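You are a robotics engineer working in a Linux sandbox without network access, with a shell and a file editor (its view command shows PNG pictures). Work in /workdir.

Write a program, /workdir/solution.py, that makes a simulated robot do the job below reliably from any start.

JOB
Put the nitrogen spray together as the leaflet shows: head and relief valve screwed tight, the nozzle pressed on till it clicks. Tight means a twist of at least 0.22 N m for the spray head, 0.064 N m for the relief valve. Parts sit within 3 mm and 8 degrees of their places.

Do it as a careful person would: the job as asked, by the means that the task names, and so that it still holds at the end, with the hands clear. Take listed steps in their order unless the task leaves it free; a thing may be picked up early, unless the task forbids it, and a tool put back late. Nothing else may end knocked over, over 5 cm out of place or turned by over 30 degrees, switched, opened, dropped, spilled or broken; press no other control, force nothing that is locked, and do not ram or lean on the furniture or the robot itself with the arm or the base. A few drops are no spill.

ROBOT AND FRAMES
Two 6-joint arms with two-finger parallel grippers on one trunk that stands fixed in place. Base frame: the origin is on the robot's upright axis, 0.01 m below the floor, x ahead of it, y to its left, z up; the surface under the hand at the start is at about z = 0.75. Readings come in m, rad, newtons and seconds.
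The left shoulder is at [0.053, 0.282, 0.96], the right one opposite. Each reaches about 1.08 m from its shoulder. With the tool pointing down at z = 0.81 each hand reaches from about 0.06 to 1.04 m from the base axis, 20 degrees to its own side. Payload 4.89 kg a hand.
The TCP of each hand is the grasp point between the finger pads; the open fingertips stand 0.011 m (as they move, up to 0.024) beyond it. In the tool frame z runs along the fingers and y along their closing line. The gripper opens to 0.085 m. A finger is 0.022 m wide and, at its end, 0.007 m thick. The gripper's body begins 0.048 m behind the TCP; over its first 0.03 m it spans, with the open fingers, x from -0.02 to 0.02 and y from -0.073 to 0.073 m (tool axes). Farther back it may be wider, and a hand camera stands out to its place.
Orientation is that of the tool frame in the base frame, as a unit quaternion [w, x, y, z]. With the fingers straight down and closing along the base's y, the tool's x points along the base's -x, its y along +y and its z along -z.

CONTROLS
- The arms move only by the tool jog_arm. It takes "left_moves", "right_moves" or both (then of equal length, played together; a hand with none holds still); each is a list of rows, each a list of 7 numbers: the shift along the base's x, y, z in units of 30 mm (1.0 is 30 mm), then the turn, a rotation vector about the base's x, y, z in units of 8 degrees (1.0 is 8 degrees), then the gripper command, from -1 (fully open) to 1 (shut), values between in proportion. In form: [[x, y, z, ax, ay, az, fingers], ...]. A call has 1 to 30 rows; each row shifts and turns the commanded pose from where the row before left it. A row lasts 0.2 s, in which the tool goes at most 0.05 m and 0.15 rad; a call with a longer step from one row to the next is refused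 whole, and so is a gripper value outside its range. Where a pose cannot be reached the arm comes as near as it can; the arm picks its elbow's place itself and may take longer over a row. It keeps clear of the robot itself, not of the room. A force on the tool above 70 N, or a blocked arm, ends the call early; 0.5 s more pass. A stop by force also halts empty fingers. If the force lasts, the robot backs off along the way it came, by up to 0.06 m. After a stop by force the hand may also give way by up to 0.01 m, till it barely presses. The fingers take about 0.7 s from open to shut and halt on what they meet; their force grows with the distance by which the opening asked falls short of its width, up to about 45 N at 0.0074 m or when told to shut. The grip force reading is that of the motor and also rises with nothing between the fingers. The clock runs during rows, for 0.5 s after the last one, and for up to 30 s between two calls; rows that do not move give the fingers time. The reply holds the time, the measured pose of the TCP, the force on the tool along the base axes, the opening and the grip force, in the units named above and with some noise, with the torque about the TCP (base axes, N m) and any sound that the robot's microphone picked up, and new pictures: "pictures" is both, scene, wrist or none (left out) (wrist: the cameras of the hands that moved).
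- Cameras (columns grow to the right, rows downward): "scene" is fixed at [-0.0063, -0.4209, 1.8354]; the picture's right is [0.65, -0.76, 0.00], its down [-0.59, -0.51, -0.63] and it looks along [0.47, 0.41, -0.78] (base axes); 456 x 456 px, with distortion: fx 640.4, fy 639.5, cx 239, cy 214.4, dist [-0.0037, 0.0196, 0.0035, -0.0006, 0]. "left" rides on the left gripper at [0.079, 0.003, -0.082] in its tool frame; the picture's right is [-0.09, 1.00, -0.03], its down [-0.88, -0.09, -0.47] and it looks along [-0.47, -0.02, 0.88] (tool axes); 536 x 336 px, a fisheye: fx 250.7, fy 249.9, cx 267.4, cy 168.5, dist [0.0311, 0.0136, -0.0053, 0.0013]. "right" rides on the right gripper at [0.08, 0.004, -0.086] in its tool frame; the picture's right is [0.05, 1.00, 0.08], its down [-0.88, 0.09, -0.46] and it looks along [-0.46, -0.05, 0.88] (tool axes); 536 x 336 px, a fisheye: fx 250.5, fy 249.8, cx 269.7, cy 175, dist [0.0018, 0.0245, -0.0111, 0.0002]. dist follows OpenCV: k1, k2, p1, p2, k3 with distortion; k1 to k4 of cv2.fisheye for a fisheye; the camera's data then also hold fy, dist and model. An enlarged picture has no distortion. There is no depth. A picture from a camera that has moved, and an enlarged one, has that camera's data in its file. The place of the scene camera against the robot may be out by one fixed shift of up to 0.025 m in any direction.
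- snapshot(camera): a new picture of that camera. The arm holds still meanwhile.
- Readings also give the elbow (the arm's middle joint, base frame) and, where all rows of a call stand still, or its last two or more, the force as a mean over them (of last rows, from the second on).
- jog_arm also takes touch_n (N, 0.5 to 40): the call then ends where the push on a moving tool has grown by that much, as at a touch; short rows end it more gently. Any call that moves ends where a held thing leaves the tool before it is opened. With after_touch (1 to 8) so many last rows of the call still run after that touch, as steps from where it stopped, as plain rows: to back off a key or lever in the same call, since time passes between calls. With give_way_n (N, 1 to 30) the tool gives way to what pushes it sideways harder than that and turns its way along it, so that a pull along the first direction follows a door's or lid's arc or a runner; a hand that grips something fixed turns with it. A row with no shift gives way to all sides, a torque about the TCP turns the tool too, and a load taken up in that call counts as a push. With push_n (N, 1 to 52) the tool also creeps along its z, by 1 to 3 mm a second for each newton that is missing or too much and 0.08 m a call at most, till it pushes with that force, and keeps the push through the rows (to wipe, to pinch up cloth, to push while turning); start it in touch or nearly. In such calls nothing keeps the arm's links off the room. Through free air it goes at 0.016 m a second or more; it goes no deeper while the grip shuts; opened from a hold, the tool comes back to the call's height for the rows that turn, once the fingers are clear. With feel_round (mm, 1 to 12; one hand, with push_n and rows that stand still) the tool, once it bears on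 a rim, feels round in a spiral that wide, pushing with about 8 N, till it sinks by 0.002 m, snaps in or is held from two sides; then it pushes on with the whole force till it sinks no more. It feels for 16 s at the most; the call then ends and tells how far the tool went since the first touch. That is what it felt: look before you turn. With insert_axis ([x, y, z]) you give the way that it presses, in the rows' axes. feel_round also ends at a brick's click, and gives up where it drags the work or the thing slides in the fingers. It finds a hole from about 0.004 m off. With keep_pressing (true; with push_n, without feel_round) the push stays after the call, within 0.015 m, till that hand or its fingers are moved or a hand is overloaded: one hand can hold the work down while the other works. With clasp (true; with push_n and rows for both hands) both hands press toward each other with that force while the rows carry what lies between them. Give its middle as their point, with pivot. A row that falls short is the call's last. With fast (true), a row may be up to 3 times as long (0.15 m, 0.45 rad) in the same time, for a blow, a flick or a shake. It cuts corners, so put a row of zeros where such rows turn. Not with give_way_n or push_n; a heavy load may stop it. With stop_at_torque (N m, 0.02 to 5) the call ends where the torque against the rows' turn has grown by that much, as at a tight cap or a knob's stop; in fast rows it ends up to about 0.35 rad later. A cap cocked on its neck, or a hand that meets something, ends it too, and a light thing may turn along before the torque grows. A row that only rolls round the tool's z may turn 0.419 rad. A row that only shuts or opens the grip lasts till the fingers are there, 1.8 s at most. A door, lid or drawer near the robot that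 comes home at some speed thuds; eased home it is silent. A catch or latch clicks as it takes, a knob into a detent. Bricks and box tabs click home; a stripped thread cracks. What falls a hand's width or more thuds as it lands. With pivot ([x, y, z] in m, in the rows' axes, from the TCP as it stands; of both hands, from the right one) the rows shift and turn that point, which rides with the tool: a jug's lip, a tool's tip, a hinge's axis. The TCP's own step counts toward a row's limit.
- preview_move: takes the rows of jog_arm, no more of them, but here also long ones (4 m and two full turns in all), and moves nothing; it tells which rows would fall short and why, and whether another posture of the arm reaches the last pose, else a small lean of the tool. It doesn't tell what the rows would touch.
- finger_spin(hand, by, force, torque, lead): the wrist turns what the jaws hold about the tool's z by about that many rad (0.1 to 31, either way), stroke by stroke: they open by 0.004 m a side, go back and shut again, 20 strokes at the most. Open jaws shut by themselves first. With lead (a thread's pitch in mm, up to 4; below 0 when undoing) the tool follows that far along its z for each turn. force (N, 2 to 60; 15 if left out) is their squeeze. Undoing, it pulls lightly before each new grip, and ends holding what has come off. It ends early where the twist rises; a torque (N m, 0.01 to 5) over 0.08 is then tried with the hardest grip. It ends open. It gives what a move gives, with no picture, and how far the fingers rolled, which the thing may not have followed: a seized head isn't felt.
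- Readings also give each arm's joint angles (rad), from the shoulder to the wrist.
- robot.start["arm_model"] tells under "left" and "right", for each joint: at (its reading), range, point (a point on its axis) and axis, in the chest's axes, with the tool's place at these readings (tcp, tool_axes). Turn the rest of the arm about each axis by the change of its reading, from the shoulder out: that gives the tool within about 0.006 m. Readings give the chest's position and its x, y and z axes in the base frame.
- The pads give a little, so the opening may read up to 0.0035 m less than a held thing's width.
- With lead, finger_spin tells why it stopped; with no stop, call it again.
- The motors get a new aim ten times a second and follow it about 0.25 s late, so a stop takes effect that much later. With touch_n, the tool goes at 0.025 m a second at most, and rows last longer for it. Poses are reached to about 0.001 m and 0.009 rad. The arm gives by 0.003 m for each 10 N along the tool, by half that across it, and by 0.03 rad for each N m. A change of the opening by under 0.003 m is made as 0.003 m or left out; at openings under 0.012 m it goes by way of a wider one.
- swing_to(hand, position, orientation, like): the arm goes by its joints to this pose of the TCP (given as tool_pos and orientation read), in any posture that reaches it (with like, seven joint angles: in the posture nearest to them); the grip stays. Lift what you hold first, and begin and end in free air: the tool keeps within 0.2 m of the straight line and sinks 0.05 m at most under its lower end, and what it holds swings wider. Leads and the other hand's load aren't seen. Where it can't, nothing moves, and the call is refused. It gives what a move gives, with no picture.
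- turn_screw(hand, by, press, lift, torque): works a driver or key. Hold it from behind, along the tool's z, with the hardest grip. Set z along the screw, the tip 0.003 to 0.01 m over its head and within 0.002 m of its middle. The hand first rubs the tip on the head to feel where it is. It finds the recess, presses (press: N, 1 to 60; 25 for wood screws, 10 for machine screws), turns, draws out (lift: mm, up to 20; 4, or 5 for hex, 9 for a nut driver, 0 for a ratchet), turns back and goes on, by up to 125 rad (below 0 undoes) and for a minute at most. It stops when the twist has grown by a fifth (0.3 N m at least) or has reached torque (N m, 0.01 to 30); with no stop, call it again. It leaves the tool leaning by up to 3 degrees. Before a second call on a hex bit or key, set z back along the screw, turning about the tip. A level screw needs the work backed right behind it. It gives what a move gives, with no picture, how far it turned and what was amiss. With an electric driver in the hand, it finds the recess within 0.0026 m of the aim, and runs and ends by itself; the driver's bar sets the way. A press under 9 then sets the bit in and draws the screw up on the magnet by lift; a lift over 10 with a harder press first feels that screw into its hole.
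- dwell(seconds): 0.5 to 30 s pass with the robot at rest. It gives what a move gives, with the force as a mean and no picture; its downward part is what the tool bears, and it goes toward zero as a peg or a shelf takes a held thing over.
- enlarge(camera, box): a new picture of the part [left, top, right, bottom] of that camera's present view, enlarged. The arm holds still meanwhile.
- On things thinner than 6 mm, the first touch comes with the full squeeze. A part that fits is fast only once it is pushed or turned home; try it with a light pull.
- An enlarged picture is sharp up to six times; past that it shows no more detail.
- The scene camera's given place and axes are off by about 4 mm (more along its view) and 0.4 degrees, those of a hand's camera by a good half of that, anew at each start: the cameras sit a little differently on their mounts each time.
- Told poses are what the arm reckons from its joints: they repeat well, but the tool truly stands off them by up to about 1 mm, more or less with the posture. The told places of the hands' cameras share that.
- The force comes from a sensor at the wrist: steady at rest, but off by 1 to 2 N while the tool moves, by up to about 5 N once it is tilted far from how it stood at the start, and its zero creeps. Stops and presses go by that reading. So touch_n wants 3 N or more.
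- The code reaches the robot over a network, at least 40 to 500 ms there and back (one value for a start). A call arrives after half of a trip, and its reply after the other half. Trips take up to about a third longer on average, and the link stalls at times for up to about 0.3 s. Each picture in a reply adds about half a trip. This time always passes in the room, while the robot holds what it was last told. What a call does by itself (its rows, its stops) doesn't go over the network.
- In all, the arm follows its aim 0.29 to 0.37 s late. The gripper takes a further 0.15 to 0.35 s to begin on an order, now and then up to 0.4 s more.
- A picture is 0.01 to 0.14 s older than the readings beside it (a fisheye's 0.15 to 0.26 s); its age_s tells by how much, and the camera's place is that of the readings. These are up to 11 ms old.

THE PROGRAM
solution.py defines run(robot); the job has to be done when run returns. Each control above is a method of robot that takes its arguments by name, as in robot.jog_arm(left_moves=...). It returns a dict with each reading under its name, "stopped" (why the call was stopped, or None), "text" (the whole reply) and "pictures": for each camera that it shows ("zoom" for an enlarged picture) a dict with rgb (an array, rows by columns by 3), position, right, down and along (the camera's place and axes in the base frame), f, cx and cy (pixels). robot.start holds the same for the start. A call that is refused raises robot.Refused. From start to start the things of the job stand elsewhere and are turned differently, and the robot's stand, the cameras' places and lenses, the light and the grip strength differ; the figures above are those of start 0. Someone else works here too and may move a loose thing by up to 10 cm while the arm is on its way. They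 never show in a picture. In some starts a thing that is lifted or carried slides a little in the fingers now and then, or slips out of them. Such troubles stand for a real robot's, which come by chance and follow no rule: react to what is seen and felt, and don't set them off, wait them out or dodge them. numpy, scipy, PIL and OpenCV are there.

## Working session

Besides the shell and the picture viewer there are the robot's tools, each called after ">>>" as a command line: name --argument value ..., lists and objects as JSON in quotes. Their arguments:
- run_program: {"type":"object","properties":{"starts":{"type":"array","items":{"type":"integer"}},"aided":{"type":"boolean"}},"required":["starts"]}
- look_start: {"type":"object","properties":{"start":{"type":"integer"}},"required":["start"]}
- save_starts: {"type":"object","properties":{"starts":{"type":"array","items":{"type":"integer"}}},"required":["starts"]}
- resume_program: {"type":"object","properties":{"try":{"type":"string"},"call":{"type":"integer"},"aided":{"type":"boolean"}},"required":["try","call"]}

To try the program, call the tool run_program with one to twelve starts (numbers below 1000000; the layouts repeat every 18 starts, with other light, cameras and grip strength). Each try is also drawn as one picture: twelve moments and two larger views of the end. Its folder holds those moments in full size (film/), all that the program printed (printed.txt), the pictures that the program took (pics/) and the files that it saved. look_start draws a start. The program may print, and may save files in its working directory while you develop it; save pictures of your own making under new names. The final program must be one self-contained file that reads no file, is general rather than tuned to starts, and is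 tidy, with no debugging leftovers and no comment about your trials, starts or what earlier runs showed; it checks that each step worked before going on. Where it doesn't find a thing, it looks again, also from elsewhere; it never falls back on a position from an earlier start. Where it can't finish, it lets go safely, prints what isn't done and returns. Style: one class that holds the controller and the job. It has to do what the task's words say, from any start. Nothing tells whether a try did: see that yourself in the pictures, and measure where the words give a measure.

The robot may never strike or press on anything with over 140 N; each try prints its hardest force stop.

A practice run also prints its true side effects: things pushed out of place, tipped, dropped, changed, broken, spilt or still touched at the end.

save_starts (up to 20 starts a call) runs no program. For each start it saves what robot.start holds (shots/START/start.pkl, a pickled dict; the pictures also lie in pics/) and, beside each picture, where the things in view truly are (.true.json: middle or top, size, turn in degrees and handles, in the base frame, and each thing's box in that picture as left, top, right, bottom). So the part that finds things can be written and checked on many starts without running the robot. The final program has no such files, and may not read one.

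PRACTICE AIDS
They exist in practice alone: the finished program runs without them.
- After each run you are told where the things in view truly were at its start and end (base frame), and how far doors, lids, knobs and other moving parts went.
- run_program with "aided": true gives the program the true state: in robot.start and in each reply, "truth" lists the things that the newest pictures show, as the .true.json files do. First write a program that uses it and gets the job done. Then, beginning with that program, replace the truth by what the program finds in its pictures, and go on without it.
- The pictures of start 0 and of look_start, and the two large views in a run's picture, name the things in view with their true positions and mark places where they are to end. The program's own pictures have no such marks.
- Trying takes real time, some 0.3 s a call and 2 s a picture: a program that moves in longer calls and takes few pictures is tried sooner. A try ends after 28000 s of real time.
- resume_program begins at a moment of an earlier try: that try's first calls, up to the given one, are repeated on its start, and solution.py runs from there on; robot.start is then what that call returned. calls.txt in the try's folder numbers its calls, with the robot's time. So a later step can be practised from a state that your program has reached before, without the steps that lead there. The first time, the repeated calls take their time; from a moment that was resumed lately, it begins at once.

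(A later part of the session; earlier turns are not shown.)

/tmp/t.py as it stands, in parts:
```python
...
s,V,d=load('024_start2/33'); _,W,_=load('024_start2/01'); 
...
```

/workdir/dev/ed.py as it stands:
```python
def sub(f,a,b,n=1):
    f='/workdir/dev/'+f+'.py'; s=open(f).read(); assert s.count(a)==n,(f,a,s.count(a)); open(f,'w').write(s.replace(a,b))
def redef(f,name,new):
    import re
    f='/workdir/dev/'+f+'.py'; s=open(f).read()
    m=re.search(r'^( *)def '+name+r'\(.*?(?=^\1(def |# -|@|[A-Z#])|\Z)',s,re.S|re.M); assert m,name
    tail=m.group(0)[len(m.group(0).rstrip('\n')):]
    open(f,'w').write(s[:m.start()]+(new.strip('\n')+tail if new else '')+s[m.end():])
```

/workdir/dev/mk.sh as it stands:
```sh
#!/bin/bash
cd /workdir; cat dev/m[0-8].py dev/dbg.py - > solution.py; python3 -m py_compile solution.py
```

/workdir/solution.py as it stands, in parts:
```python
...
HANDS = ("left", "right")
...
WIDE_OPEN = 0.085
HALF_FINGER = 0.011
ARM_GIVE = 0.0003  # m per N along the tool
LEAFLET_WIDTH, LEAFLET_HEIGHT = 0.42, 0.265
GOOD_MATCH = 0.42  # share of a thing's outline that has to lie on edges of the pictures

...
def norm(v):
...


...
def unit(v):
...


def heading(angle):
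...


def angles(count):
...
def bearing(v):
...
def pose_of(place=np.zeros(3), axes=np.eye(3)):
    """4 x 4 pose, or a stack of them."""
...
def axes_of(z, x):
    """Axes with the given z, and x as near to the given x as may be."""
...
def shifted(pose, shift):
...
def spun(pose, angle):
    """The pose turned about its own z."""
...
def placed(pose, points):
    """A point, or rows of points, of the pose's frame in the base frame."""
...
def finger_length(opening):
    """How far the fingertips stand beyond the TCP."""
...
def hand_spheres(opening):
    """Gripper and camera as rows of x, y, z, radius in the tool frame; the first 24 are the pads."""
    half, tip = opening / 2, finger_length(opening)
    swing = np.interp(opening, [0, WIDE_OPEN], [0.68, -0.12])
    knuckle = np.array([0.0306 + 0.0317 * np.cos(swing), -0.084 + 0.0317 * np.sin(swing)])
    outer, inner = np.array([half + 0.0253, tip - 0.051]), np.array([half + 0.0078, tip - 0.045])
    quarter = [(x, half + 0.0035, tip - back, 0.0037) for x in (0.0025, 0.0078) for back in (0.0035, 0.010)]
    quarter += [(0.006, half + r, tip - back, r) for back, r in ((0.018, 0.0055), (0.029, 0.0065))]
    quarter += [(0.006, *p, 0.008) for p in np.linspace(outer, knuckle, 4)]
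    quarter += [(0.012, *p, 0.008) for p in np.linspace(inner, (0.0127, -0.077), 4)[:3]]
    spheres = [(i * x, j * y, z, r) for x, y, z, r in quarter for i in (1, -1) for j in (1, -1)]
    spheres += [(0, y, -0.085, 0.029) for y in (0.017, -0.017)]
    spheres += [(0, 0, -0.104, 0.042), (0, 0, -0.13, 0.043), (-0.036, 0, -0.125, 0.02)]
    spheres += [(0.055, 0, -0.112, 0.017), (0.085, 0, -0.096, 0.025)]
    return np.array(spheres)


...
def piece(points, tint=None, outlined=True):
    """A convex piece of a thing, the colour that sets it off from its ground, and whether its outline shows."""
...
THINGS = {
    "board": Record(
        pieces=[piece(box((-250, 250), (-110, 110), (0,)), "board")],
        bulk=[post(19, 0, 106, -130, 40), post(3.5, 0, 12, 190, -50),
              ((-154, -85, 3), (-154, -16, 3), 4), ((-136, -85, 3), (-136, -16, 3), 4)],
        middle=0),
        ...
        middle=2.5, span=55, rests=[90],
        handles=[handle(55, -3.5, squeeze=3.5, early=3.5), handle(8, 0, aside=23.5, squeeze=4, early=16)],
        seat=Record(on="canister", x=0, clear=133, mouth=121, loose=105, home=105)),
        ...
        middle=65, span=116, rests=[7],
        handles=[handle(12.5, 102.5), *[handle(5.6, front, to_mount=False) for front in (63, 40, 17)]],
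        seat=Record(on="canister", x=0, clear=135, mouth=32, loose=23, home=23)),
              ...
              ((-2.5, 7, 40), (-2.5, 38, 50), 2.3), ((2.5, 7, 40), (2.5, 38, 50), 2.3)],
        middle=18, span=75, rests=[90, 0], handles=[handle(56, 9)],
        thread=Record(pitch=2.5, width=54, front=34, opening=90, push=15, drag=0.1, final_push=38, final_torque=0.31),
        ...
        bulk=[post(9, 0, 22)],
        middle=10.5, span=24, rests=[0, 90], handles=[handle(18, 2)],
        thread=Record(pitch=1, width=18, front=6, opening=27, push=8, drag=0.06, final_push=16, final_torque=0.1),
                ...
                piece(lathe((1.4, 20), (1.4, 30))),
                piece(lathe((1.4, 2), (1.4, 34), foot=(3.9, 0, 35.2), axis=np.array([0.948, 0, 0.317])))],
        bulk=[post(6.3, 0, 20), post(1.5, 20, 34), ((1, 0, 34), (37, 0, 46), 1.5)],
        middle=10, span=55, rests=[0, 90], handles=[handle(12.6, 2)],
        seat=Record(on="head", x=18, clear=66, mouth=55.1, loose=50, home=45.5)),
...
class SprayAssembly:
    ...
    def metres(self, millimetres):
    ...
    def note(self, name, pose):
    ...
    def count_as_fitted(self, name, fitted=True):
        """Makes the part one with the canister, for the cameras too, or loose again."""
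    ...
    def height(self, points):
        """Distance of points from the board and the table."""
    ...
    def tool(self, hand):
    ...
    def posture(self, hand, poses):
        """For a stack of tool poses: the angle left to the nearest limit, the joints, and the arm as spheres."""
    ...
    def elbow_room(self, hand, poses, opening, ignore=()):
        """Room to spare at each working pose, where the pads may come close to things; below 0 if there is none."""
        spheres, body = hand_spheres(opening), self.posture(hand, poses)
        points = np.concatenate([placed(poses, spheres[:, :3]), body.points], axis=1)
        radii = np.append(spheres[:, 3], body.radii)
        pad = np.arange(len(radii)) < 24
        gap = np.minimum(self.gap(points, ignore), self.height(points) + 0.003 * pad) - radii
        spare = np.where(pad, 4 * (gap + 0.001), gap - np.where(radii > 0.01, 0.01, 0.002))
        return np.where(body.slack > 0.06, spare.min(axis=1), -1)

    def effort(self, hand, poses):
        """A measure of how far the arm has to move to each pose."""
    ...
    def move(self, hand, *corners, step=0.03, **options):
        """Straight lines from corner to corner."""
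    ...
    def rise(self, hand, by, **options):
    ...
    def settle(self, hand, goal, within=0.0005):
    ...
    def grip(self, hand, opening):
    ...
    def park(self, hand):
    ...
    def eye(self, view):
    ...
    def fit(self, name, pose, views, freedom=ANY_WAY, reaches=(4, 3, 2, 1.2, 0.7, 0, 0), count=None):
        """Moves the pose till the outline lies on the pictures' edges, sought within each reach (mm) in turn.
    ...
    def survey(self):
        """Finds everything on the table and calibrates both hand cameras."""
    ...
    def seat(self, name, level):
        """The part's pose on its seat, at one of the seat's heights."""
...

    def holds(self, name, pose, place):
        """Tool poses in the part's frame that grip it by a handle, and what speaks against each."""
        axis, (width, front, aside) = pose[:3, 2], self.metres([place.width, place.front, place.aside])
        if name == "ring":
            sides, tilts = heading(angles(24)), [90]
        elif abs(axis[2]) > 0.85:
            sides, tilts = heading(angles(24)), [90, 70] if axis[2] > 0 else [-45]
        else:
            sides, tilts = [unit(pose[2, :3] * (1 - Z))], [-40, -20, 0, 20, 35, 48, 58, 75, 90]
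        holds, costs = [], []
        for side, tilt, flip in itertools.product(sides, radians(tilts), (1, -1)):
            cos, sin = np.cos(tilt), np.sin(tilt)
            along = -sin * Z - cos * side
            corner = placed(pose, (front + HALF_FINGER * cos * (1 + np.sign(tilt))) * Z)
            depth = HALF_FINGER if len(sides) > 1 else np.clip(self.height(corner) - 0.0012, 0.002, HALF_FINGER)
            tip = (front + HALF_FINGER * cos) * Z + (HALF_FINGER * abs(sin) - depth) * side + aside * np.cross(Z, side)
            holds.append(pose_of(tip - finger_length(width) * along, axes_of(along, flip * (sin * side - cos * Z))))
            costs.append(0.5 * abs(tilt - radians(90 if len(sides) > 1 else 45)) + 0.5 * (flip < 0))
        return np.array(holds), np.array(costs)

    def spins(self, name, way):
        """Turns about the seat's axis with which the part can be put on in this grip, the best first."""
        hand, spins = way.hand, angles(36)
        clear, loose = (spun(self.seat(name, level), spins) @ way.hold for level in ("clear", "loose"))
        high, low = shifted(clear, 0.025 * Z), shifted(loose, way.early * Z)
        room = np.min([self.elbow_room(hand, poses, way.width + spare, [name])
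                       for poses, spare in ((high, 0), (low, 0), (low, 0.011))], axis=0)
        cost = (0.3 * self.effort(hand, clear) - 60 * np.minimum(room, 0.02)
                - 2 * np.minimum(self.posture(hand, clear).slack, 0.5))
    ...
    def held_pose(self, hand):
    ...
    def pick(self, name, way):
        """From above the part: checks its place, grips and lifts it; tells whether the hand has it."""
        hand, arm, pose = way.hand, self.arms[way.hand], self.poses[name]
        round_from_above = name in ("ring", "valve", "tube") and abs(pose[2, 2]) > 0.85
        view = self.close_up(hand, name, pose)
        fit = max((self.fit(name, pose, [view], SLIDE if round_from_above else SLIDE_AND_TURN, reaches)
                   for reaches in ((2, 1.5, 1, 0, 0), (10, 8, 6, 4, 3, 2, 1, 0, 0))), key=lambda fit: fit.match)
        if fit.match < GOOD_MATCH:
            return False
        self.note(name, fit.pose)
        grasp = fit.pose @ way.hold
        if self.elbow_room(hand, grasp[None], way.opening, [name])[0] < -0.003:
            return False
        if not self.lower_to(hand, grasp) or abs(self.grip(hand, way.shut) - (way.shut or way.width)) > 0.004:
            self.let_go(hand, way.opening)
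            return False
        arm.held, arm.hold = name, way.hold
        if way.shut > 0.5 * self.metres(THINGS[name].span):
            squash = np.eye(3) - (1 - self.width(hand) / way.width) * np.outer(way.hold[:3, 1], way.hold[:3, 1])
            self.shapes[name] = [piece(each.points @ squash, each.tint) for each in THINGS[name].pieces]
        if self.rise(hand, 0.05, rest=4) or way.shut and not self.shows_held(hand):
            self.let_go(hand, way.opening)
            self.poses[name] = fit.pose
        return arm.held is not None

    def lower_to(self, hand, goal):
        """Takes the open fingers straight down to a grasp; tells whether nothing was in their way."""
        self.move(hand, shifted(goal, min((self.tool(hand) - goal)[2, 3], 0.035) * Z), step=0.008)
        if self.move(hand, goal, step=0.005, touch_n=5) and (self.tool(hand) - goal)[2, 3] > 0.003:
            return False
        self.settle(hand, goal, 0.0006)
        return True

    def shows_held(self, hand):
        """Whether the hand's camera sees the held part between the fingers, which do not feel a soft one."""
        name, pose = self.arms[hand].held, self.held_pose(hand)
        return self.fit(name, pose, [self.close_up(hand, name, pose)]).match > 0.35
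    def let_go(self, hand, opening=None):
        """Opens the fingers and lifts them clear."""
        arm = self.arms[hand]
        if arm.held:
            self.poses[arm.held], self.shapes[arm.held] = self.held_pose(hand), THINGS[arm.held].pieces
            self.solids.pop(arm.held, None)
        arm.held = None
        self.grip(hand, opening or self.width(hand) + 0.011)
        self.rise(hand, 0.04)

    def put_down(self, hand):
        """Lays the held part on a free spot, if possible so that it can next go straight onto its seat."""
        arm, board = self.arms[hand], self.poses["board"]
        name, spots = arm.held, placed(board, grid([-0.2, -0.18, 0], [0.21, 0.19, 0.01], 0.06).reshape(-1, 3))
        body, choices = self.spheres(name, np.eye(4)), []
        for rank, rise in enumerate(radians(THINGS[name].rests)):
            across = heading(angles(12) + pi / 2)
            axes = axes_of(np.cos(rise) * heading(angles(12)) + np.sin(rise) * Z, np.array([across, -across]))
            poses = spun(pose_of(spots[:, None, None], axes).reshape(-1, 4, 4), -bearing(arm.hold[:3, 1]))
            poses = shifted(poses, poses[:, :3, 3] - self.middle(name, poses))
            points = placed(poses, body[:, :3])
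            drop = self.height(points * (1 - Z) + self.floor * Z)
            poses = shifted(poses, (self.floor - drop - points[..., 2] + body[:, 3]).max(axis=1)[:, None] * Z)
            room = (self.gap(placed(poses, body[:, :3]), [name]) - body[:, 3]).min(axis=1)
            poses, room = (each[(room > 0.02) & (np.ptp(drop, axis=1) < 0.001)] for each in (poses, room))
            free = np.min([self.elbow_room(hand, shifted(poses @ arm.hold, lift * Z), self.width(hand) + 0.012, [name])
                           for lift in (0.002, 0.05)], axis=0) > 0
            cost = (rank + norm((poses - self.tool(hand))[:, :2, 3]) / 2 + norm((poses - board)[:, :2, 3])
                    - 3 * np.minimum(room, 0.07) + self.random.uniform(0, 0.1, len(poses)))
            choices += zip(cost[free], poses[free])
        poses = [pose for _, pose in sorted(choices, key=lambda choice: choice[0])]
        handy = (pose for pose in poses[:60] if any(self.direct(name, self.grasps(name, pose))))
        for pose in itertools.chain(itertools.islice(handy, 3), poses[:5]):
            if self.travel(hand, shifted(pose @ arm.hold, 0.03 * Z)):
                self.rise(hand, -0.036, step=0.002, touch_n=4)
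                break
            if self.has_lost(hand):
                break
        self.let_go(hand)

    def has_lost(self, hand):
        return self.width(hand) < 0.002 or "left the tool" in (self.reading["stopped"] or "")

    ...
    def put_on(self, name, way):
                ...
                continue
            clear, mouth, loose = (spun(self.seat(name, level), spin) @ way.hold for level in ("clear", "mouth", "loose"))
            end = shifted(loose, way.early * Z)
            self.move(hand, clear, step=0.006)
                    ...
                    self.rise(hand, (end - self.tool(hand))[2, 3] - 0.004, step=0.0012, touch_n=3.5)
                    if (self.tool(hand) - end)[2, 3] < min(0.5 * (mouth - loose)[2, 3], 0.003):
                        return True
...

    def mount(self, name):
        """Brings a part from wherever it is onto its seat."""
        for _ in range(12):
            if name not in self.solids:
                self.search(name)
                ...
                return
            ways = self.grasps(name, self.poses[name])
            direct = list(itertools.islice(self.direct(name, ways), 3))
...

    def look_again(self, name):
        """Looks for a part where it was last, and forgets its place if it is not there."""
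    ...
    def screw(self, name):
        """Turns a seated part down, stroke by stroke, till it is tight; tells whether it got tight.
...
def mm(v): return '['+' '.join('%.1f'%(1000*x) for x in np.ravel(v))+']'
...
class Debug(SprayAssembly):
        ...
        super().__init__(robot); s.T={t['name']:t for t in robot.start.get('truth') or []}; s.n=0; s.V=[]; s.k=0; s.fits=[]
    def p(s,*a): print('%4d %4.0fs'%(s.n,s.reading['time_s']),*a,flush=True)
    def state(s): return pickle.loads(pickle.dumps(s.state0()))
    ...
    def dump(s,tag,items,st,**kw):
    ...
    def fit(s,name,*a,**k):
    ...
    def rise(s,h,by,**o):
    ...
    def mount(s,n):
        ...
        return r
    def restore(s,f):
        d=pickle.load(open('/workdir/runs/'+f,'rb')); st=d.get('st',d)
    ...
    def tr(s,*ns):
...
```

View /workdir/view/a.png

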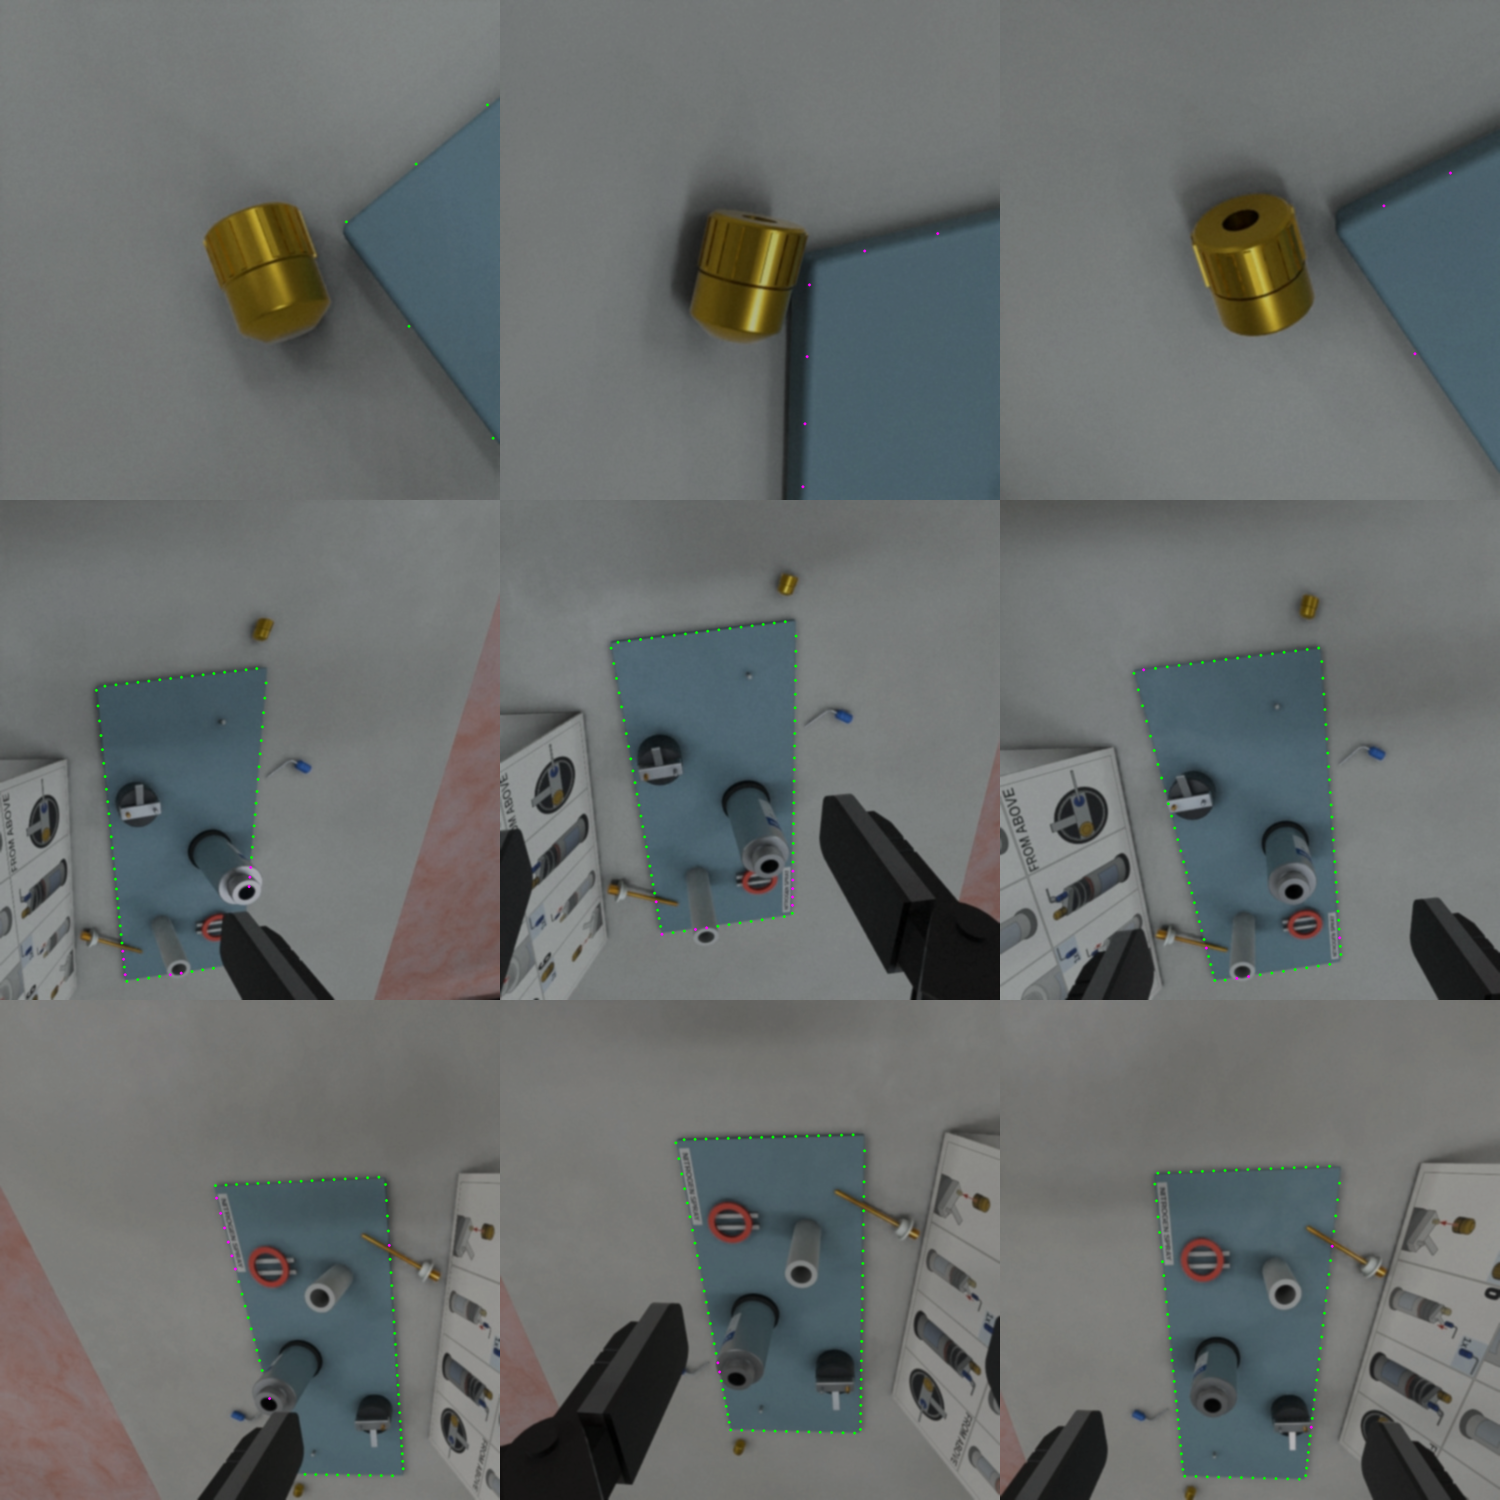

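```bash
cd /workdir/dev && python3 - <<'E'
from ed import *
redef('m0','handle','''
def handle(width, front, tilts=(-40, -20, 0, 20, 35, 48, 58, 75, 90), kind="across", early=0, to_mount=False):
    """A place to grip a part by; in mm and degrees.

    front is the height of the fingertips on the part, tilts are those of the fingers from square to its axis,
    and early is how far over its seat it has to be let go, if it can be mounted in this grip.
    """
    return Record(width=width, front=front, tilts=tilts, kind=kind, early=early, to_mount=to_mount)
''')
sub('m0','handles=[handle(55, -3.5, squeeze=3.5, early=3.5), handle(8, 0, aside=23.5, squeeze=4, early=16)],','handles=[handle(10.3, 1, kind="wall", early=15, to_mount=True)],')
sub('m0','handles=[handle(12.5, 102.5), *[handle(5.6, front, to_mount=False) for front in (63, 40, 17)]],','handles=[handle(12.5, 102.5, to_mount=True), *[handle(5.6, front) for front in (63, 40, 17)]],')
sub('m0','handle(56, 9)','handle(55, 9, to_mount=True)')
sub('m0',' handles=[handle(18, 2)],','\n        handles=[handle(18, 2, to_mount=True), *[handle(22, front, [0], "endwise") for front in (-11, -17, -5)]],')
sub('m0',' handles=[handle(12.6, 2)],','\n        handles=[handle(12.6, 2, to_mount=True), *[handle(2.8, front, [0], "spout") for front in (5, 16)]],')
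sub('m0','foot=(3.9, 0, 35.2), axis=np.array([0.948, 0, 0.317])','foot=SPOUT_ROOT, axis=SPOUT_AXIS')
sub('m0','GOOD_MATCH =','SPOUT_ROOT, SPOUT_AXIS = np.array([[3.9, 0, 35.2], [0.948, 0, 0.317]])  # on the nozzle, mm\nRING_WALL = 22.3  # mm from its middle\nGOOD_MATCH =')
sub('m0','''the first 24 are the pads."""''','''the first PAD_SPHERES are the pads."""''')
sub('m0','''    quarter = [(x, half + 0.0035, tip - back, 0.0037) for x in (0.0025, 0.0078) for back in (0.0035, 0.010)]
''','''    quarter = [(x, half + y, tip - 0.0005, 0.0005) for x in (0.0035, 0.0105) for y in (0.0005, 0.0065)]
    quarter += [(x, half + 0.0035, tip - back, 0.0037) for x in (0.0025, 0.0073) for back in (0.0037, 0.010)]
''')
sub('m0','HALF_FINGER = 0.011\n','HALF_FINGER = 0.011\nPAD_SPHERES = 40\n')
sub('m1','''        pad = np.arange(len(radii)) < 24
        gap = np.minimum(self.gap(points, ignore), self.height(points) + 0.003 * pad) - radii
        spare = np.where(pad, 4 * (gap + 0.001), gap - np.where(radii > 0.01, 0.01, 0.002))
        return np.where(body.slack > 0.06, spare.min(axis=1), -1)''','''        pad, gap, height = np.arange(len(radii)) < PAD_SPHERES, self.gap(points, ignore) - radii, self.height(points) - radii
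        spare = np.where(pad, 4 * (gap + 0.001), np.minimum(gap, height) - np.where(radii > 0.01, 0.01, 0.002))
        return np.where((body.slack > 0.06) & (height.min(axis=1) > 0), spare.min(axis=1), -1)''')
redef('m4','holds','''
    def holds(self, name, pose, place):
        """Tool poses in the part's frame that grip it by a handle, and what speaks against each."""
        width, front, aside = self.metres([place.width, place.front, RING_WALL * (place.kind == "wall")])
        frame = np.eye(4)
        if place.kind == "endwise":
            frame = pose_of(width / 2 * Z, axes_of(heading(bearing(pose[2, :3]) + pi / 2), Z))
        elif place.kind == "spout":
            frame = pose_of(self.metres(SPOUT_ROOT), axes_of(SPOUT_AXIS, Z))
        pose = pose @ frame
        if place.kind == "wall":
            sides, tilts = heading(angles(24)), [90]
        elif abs(pose[2, 2]) > 0.85:
            sides, tilts = heading(angles(24)), [90, 70] if pose[2, 2] > 0 else [-45]
        else:
            sides, tilts = [unit(pose[2, :3] * (1 - Z))], place.tilts
        holds, costs = [], []
        for side, tilt, flip in itertools.product(sides, radians(tilts), (1, -1)):
            cos, sin = np.cos(tilt), np.sin(tilt)
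            along = -sin * Z - cos * side
            corner = placed(pose, (front + HALF_FINGER * cos * (1 + np.sign(tilt))) * Z)
            depths = np.clip(corner[2] - self.floor + self.metres([0, 8]) - 0.001, 0.002, HALF_FINGER)
            for depth in [HALF_FINGER] if len(sides) > 1 else np.unique(depths):
                tip = (front + HALF_FINGER * cos) * Z + (HALF_FINGER * abs(sin) - depth) * side + aside * np.cross(Z, side)
                holds.append(pose_of(tip - finger_length(width) * along, axes_of(along, flip * (sin * side - cos * Z))))
                costs.append(0.5 * abs(tilt - radians(90 if len(sides) > 1 else 45)) + 0.5 * (flip < 0) - 100 * depth)
        return frame @ holds, np.array(costs)
''')
sub('m4','def holds(self, name, pose, place)','def holds(self, pose, place)')
redef('m4','grasps','''
    def grasps(self, name, pose, variety=0.0):
        """Ways to grip the part where it is, the best first; variety shuffles the order."""
        known, ways = self.poses[name], []
        self.note(name, pose)
        for rank, place in enumerate(THINGS[name].handles):
            holds, costs = self.holds(pose, place)
            width, early = self.metres([place.width, place.early])
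            poses, ignore = pose @ holds, [name] if place.kind == "wall" else []
            for hand, spare in itertools.product(HANDS, (0.018, 0.008)):
                room = np.min([self.elbow_room(hand, shifted(poses, lift * Z), width + spare + 0.004, ignore)
                               for lift in (0, 0.015, 0.03, 0.05)], axis=0)
                free = (room > 0) & (self.elbow_room(hand, poses, width + 0.002, ignore) > 0)
                cost = (costs + rank + (spare < 0.01) + 0.15 * self.effort(hand, poses) - 40 * np.minimum(room, 0.012)
                        - np.minimum(self.posture(hand, poses).slack, 0.5) + self.random.uniform(0, variety, len(poses)))
                ways += [Record(hand=hand, hold=holds[k], width=width, opening=width + spare, early=early,
                                to_mount=place.to_mount, cost=cost[k]) for k in np.flatnonzero(free)]
        self.note(name, known)
        return sorted(ways, key=lambda way: way.cost)
''')
redef('m4','shows_held','')
sub('m4','''        if not self.lower_to(hand, grasp) or abs(self.grip(hand, way.shut) - (way.shut or way.width)) > 0.004:
            self.let_go(hand, way.opening)
            return False
        arm.held, arm.hold = name, way.hold
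        if way.shut > 0.5 * self.metres(THINGS[name].span):
            squash = np.eye(3) - (1 - self.width(hand) / way.width) * np.outer(way.hold[:3, 1], way.hold[:3, 1])
            self.shapes[name] = [piece(each.points @ squash, each.tint) for each in THINGS[name].pieces]
        if self.rise(hand, 0.05, rest=4) or way.shut and not self.shows_held(hand):
            self.let_go(hand, way.opening)
            self.poses[name] = fit.pose
        return arm.held is not None
''','''        if not self.lower_to(hand, grasp) or not self.close_on(hand, way.width) or self.rise(hand, 0.05):
            self.let_go(hand, way.opening)
            return False
        arm.held, arm.hold = name, way.hold
        return True

    def close_on(self, hand, width):
        """Shuts the fingers; tells whether they met something of this width."""
        return -min(0.004, 0.6 * width) < self.grip(hand, 0) - width < 0.003
''')
redef('m4','lower_to','''
    def lower_to(self, hand, goal):
        """Takes the open fingers straight down to a grasp; tells whether they got there, or nearly."""
        self.move(hand, shifted(goal, np.clip((self.tool(hand) - goal)[2, 3], 0, 0.035) * Z), step=0.008)
        if self.move(hand, goal, step=0.005, touch_n=5):
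            short = (self.tool(hand) - goal)[2, 3]
            self.rise(hand, 0.001)
            return short < 0.002
        self.settle(hand, goal, 0.0006)
        return True
''')
sub('m4','''            self.poses[arm.held], self.shapes[arm.held] = self.held_pose(hand), THINGS[arm.held].pieces
''','''            self.poses[arm.held] = self.held_pose(hand)
''')
sub('m4','''            poses = spun(pose_of(spots[:, None, None], axes).reshape(-1, 4, 4), -bearing(arm.hold[:3, 1]))
''','''            poses = spun(pose_of(spots[:, None, None], axes).reshape(-1, 4, 4), pi / 2 - bearing(arm.hold[:3] @ [0.01, 0, 1, 0]))
''')
sub('m4','min(0.5 * (mouth - loose)[2, 3], 0.003)','min(0.5 * (mouth - loose)[2, 3], 0.004)')
sub('m4','''        for _ in range(12):
            if name not in self.solids:''','''        for attempt in range(12):
            if name not in self.solids:''')
sub('m4','ways = self.grasps(name, self.poses[name])','ways = self.grasps(name, self.poses[name], 0.25 * attempt)')
sub('m4','return self.width(hand) < 0.002 or','return self.width(hand) < 0.001 or')
sub('dbg',"    def restore(s,f):","""    def lower_to(s,h,g):
        r=super().lower_to(h,g); d=(s.tool(h)-g)[:3,3]
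        if not r or norm(d)>.0012: s.p('  lower',r,mm(d),s.reading[h+'_contact_force'])
        return r
    def close_on(s,h,w):
        r=super().close_on(h,w); F=s.reading[h+'_contact_force']
        if not r or norm(np.array(F))>7: s.p('  close',r,'%.1f'%(w*1000),s.width(h),F)
        return r
    def restore(s,f):""")
E
cat > t1.py <<'E'

def run(robot):
    s=Debug(robot)
    try:
        s.survey()
        for n in ('ring','tube','head','valve','nozzle'):
            s.mount(n)
            if n in ('head','valve'):
                s.p('SCREWED',s.screw(n)); s.count_as_fitted(n,False); s.look_again(n); s.count_as_fitted(n); s.p('home?',mm((s.poses[n]-s.seat(n,'home'))[:3,3])); s.tr('canister','head',n); pickle.dump(s.state(),open('state_%d.pkl'%s.n,'wb'))
    except Exception: s.p(traceback.format_exc(limit=-2))
    for h in HANDS: s.park(h)
    print(''.join(open('log.txt').readlines()[-4:]))
E
python3 - <<'E'
from ed import *
sub('dbg',"*a,flush=True)","*a,file=open('log.txt','a'),flush=True)")
E
cd /workdir; dev/mk.sh < dev/t1.py; sed -i 's/for attempt in range(12):/for attempt in range(5):/' solution.py
```

```text
(no output)
```

>>> run_program --starts '[0,3,4]' --aided true

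```text
start 0: the program ran to its end; ended at 2343 s after 1402 calls; force stops 0; side effects: none; picture: runs/026_start0/film.png
truly, at the start (base frame, m): sealing ring middle [0.613, 0.172, 0.768], turned -94.0 degrees; dip tube middle [0.736, 0.024, 0.765], turned -65.0 degrees; spray head middle [0.711, -0.143, 0.785], turned 67.0 degrees; relief valve middle [0.562, -0.084, 0.766], turned -128.0 degrees; spray nozzle middle [0.539, -0.177, 0.762], turned -11.0 degrees; spray canister middle [0.61, 0.028, 0.818], turned -95.0 degrees; nitrogen spray board middle [0.649, 0.025, 0.804], turned -95.0 degrees
truly, at the end (base frame, m): sealing ring middle [0.614, 0.023, 0.864], turned -101.0 degrees; dip tube middle [0.612, 0.023, 0.838], turned 57.0 degrees; spray head middle [0.614, 0.017, 0.894], turned -160.0 degrees; relief valve middle [0.629, 0.028, 0.923], turned 157.0 degrees; spray nozzle middle [0.646, -0.095, 0.762], turned -31.0 degrees; red plug middle [0.535, -0.591, 0.756], turned 163.0 degrees; red plug middle [0.491, -0.588, 0.756], turned 154.0 degrees; blue lead middle [0.59, -0.515, 0.753]; blue plug middle [0.555, -0.633, 0.756], turned 8.0 degrees; red lead middle [0.518, -0.483, 0.753]; yellow plug middle [0.554, 0.649, 0.756], turned 34.0 degrees; yellow lead middle [0.64, 0.584, 0.756]; blue plug middle [0.674, -0.594, 0.756], turned 82.0 degrees; black lead middle [0.679, 0.562, 0.753]; yellow plug middle [0.592, 0.701, 0.756], turned 30.0 degrees; black plug middle [0.652, 0.672, 0.756], turned 179.0 degrees
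  File "solution.py", line 1243, in mount
    raise RuntimeError(f"the {name} could not be set on its seat")
RuntimeError: the nozzle could not be set on its seat

start 3: the program ran to its end; ended at 607 s after 233 calls; force stops 0; side effects: none; picture: runs/026_start3/film.png
truly, at the start (base frame, m): sealing ring middle [0.799, -0.15, 0.761], turned -81.0 degrees; dip tube middle [0.666, -0.051, 0.756], turned 89.0 degrees; spray head middle [0.724, 0.184, 0.778], turned -153.0 degrees; relief valve middle [0.816, 0.156, 0.759], turned 38.0 degrees; spray nozzle middle [0.812, 0.207, 0.755], turned -130.0 degrees; nitrogen spray leaflet middle [0.477, -0.071, 0.874], turned 94.0 degrees; spray canister middle [0.783, -0.005, 0.811], turned 94.0 degrees; nitrogen spray board middle [0.744, -0.007, 0.797], turned 94.0 degrees
truly, at the end (base frame, m): sealing ring middle [0.784, -0.005, 0.858], turned -73.0 degrees; dip tube middle [0.784, -0.004, 0.831], turned -89.0 degrees; spray head middle [0.724, 0.184, 0.778], turned -153.0 degrees; relief valve middle [0.816, 0.156, 0.759], turned 38.0 degrees; spray nozzle middle [0.812, 0.207, 0.755], turned -130.0 degrees; blue plug middle [0.7, 0.558, 0.749], turned 177.0 degrees; blue plug middle [0.752, 0.573, 0.749], turned -164.0 degrees; blue lead middle [0.724, 0.46, 0.745]; black plug middle [0.772, -0.571, 0.749], turned -8.0 degrees; red plug middle [0.767, 0.619, 0.749], turned -31.0 degrees; red lead middle [0.796, 0.515, 0.745]
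  File "solution.py", line 1243, in mount
    raise RuntimeError(f"the {name} could not be set on its seat")
RuntimeError: the tube could not be set on its seat

start 4: the program ran to its end; ended at 1178 s after 436 calls; force stops 0; side effects: none; picture: runs/026_start4/film.png
truly, at the start (base frame, m): sealing ring middle [0.82, -0.159, 0.755], turned 95.0 degrees; dip tube middle [0.636, 0.037, 0.754], turned 18.0 degrees; spray head middle [0.666, 0.147, 0.771], turned 159.0 degrees; relief valve middle [0.866, 0.072, 0.746], turned 170.0 degrees; spray nozzle middle [0.78, -0.109, 0.749], turned 30.0 degrees; nitrogen spray leaflet middle [0.461, -0.088, 0.87], turned 103.0 degrees; spray canister middle [0.783, -0.028, 0.801], turned 101.0 degrees; nitrogen spray board middle [0.746, -0.036, 0.789], turned 101.0 degrees; blue lead middle [0.667, 0.446, 0.741]
truly, at the end (base frame, m): sealing ring middle [0.786, -0.023, 0.845], turned 95.0 degrees; dip tube middle [0.787, -0.023, 0.82], turned -97.0 degrees; spray head middle [0.786, -0.028, 0.873], turned 172.0 degrees; relief valve middle [0.803, -0.026, 0.9], turned 116.0 degrees; spray nozzle middle [0.781, -0.109, 0.749], turned 30.0 degrees; blue plug middle [0.605, 0.525, 0.744], turned -117.0 degrees; blue plug middle [0.64, 0.557, 0.744], turned -31.0 degrees; red plug middle [0.686, 0.587, 0.744], turned -33.0 degrees; blue lead middle [0.667, 0.446, 0.741]; red plug middle [0.729, 0.596, 0.744], turned -37.0 degrees; red lead middle [0.729, 0.488, 0.741]
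  File "solution.py", line 1243, in mount
    raise RuntimeError(f"the {name} could not be set on its seat")
RuntimeError: the nozzle could not be set on its seat
```

```bash
cd /workdir; tail -n +9 runs/026_start4/log.txt | grep -v 'STOP.*torque grew' | cut -c1-170
```

```text
  81  231s 07_pick_ring True right tilt 90 cam -0.0 open 28 m 0.95 moved [-0.1 -0.0 0.0] w 0.01 41.9
  86  241s 08_aim_ring None can [0.68, 1.0, 0.58] [-0.2 0.6] part [0.82] [0.4 0.2 0.7] 0.4deg
  91  251s   touch ring [0.3 0.1 13.6]
 100  272s 09_inspect_ring True m 0.94 alt 0.00 at [ 0.783 -0.029  0.842] ax [-0.01  0.01  1.  ] err [-0.4 0.1 -0.5] tilt 0
 100  272s MOUNTED ring [0.0 -0.8 0.1] cpu 10
 104  283s 10_pick_tube False right tilt 35 cam -0.8 open 30 m 0.00 moved [0.0 0.0 0.0] w 0.0296 0.1
 111  306s 11_inspect_tube True m 0.93 alt 0.67 at [0.596 0.097 0.74 ] ax [-0.56 -0.82  0.12] err [-0.3 0.5 -0.8] tilt 83
 118  323s 12_pick_tube True left tilt -20 cam 0.9 open 23 m 0.94 moved [0.3 -0.1 0.0] w 0.0056 40.0
 120  333s   touch tube [-104.0 -39.5 -19.1]
 122  336s put down tube [ 0.6785 -0.0676  0.7471]
 129  357s 13_inspect_tube True m 0.91 alt 0.00 at [ 0.678 -0.068  0.748] ax [-0.08  0.99  0.12] err [-0.2 0.5 0.2] tilt 83
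 137  374s 14_pick_tube True right tilt 20 cam -0.9 open 30 m 0.97 moved [0.0 -0.1 0.0] w 0.012 41.5
 142  388s 15_aim_tube None can [0.89, 0.92, 0.91] [-0.3 0.3] part [0.91] [-0.1 -0.3 2.4] 2.1deg
 145  400s   touch tube [0.1 0.7 0.3]
 154  420s 16_inspect_tube True m 0.75 alt 0.00 at [ 0.78  -0.031  0.767] ax [0.02 0.04 1.  ] err [-0.6 -1.4 0.9] tilt 0
 161  435s 17_pick_tube True right tilt 90 cam -0.0 open 30 m 0.76 moved [0.1 0.3 0.0] w 0.012 41.5
 166  445s 18_aim_tube None can [0.74, 0.92, 0.81] [-0.6 0.4] part [0.8] [-0.3 -0.5 1.2] 0.8deg
 173  462s   touch tube [0.6 0.0 -0.2]
 182  482s 19_inspect_tube True m 0.77 alt 0.00 at [ 0.784 -0.03   0.767] ax [-0.    0.02  1.  ] err [0.6 -0.0 0.6] tilt 0
 182  482s MOUNTED tube [1.1 -2.2 0.8] cpu 14
 185  489s 20_pick_head False right tilt 90 cam -0.0 open 69 m 0.12 moved [10.2 -2.0 0.0] w 0.0688 0.1
 192  510s 21_inspect_head True m 0.77 alt 0.76 at [0.711 0.103 0.774] ax [-0.02  0.03 -1.  ] err [3.5 1.6 -22.9] tilt 0
 200  529s 22_pick_head True left tilt -45 cam -0.7 open 69 m 0.68 moved [0.0 -0.0 0.0] w 0.052 42.1
 202  538s   touch head [-114.2 95.1 -76.8]
 204  542s put down head [0.6685 0.0671 0.7749]
 210  555s 23_inspect_head True m 0.72 alt 0.34 at [0.673 0.04  0.771] ax [ 0.01  1.   -0.  ] err [-0.3 0.9 -0.5] tilt 90
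 217  572s 24_pick_head True left tilt 35 cam -0.8 open 69 m 0.61 moved [0.1 -0.5 0.0] w 0.0512 42.0
 222  586s 25_aim_head None can [0.73, 0.77, 0.0] [-1.9 1.2] part [0.67] [-0.2 0.5 -0.5] 0.4deg
 226  595s   touch head [-0.5 0.1 7.6]
 231  600s 26_aim_head None can [0.77, 0.77, 0.0] [0.3 -0.6] part [0.67] [-0.0 -0.4 -0.2] 0.5deg
 235  610s   touch head [0.1 -0.7 1.2]
 244  630s 27_inspect_head True m 0.65 alt 0.00 at [ 0.781 -0.027  0.853] ax [ 0. -0.  1.] err [-0.5 1.4 1.1] tilt 0
 244  630s MOUNTED head [0.7 -0.4 1.4] cpu 19
 248  644s    28_track [0.53, 0.71] [0.4 -1.0] 0.2deg (101.0, 0)
 254  674s   twist False 325 of 325 z 173.5 [0.4 -0.3 -2.3] F [1.3, 0.8, 13.7] T [-0.04, 0.19, 0.0] w 0.05
 258  684s    29_track [0.69, 0.77] [0.6 0.3] -0.1deg (98.0, 0)
 264  707s   twist False 180 of 180 z 170.9 [-0.1 0.4 -1.3] F [-2.8, -0.9, 14.5] T [-0.26, 0.0, -0.02] w 0.05
 268  717s    30_track [0.68, 0.76] [0.3 0.5] 0.1deg (97.0, 0)
 273  736s   twist False 180 of 180 z 170.3 [0.4 0.0 -1.4] F [-2.7, -1.8, 15.6] T [-0.47, -0.16, -0.03] w 0.05
 277  746s    31_track [0.72, 0.76] [0.3 1.0] 0.1deg (96.0, 0)
 282  764s   twist True 124 of 180 z 168.3 [0.6 0.2 -0.9] F [-1.1, -0.9, 0.9] T [-0.01, -0.11, -0.05] w 0.05
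 286  773s    32_track [0.61, 0.66] [0.7 -0.4] -0.2deg (99.0, 0)
 290  782s   twist True 1 of 12 z 167.0 [0.4 0.9 -0.3] F [-2.2, -1.5, 3.1] T [-0.01, -0.04, -0.03] w 0.05
 294  788s SCREWED True
 300  800s 33_inspect_head True m 0.74 alt 0.00 at [ 0.783 -0.027  0.848] ax [0. 0. 1.] err [-0.1 0.2 1.4] tilt 0
 300  800s home? [0.2 -0.3 1.7]
 300  800s   TRUE canister [0.783, -0.027, 0.801] yaw 98.0 tilt 0 [0.745, 0.857]| head [0.783, -0.032, 0.873] yaw -179.0 tilt 0 [0.847, 0.899]| head [0.783, -0.032, 0.873
 308  817s 34_pick_valve True right tilt 35 cam -0.8 open 35 m 0.68 moved [0.3 0.3 0.0] w 0.0164 41.9
 313  831s 35_aim_valve None can [0.33, 0.53, 0.76] [-0.1 0.7] part [0.82] [0.8 0.8 -0.9] 0.5deg
 317  840s   no touch valve [-0.3 0.3 -3.4]
 326  859s 36_inspect_valve True m 0.83 alt 0.00 at [ 0.8   -0.026  0.894] ax [-0.03 -0.    1.  ] err [-0.4 0.8 1.1] tilt 0
 326  859s MOUNTED valve [0.1 0.2 -2.4] cpu 21
 329  865s    37_track [0.72, 0.75] [0.9 -0.0] 0.2deg (98.0, 0)
 335  896s   twist False 325 of 325 z 193.5 [-0.2 0.4 -1.1] F [0.7, 1.3, 7.7] T [0.02, -0.03, -0.02] w 0.0164
 340  910s    38_track [0.71, 0.75] [1.0 0.3] -2.3deg (96.0, 0)
 346  936s   twist False 325 of 325 z 192.2 [0.3 0.8 -1.2] F [0.6, 1.4, 7.1] T [-0.08, -0.05, -0.01] w 0.0168
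 351  951s    39_track [0.67, 0.75] [0.6 1.1] -2.1deg (94.0, 0)
 358  982s   twist False 330 of 330 z 191.1 [0.2 0.3 -1.2] F [-1.1, -0.2, 7.9] T [0.0, -0.07, -0.01] w 0.0164
 363  996s    40_track [0.68, 0.75] [1.0 0.8] -1.6deg (92.0, 0)
 368 1017s   twist True 203 of 325 z 191.2 [0.4 0.5 -1.0] F [-0.8, 0.1, 1.0] T [0.01, -0.02, -0.04] w 0.0164
 373 1028s    41_track [0.67, 0.72] [1.1 1.0] -1.9deg (90.0, 0)
 378 1048s   twist False 12 of 12 z 189.7 [0.1 -0.3 -0.4] F [-0.6, 0.2, 16.0] T [-0.03, 0.0, 0.02] w 0.0164
 382 1054s    42_track [0.67, 0.73] [0.1 1.0] -2.6deg (88.0, 0)
 386 1061s   twist True 1 of 325 z 189.2 [0.0 0.1 -0.1] F [-0.1, 0.4, 1.4] T [-0.03, -0.06, -0.09] w 0.0164
 390 1066s    43_track [0.67, 0.72] [0.1 -0.5] 1.9deg (90.0, 0)
 394 1074s   twist True 1 of 12 z 189.9 [0.1 0.0 -0.3] F [-0.8, 0.2, 1.6] T [-0.01, 0.03, -0.05] w 0.0164
 398 1081s SCREWED True
 404 1092s 44_inspect_valve True m 0.83 alt 0.00 at [ 0.804 -0.026  0.891] ax [0. 0. 1.] err [1.0 0.4 1.1] tilt 0
 404 1092s home? [-0.3 0.1 0.4]
 404 1092s   TRUE canister [0.787, -0.023, 0.801] yaw 90.0 tilt 0 [0.745, 0.857]| head [0.786, -0.028, 0.873] yaw 172.0 tilt 0 [0.847, 0.899]| valve [0.803, -0.026, 0.9] 
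 410 1109s 45_inspect_nozzle True m 0.73 alt 0.00 at [ 0.758 -0.096  0.751] ax [ 0.49 -0.87  0.01] err [0.0 0.5 -0.9] tilt 90
 416 1125s 46_inspect_nozzle True m 0.69 alt 0.00 at [ 0.758 -0.096  0.751] ax [ 0.51 -0.86 -0.02] err [0.0 1.1 -0.4] tilt 90
 422 1139s 47_inspect_nozzle True m 0.73 alt 0.00 at [ 0.758 -0.096  0.751] ax [ 0.5  -0.86 -0.02] err [-0.1 1.0 -0.4] tilt 90
 429 1158s 48_inspect_nozzle True m 0.75 alt 0.00 at [ 0.758 -0.096  0.751] ax [ 0.51 -0.86 -0.01] err [0.0 1.1 0.5] tilt 90
 435 1172s 49_inspect_nozzle True m 0.78 alt 0.00 at [ 0.758 -0.096  0.751] ax [ 0.51 -0.86 -0.  ] err [0.1 1.2 0.4] tilt 90
 435 1172s Traceback (most recent call last):
  File "solution.py", line 1386, in mount
    super().mount(n); s.p('MOUNTED',n,mm((s.poses[n]-s.seat(n,'loose'))[:3,3]),'cpu %.0f'%time.process_time()); pickle.dump(s.state(),open('state_%d.pkl'%s.n,'wb'))
    ~~~~~~~~~~~~~^^^
  File "solution.py", line 1243, in mount
    raise RuntimeError(f"the {name} could not be set on its seat")
RuntimeError: the nozzle could not be set on its seat
```

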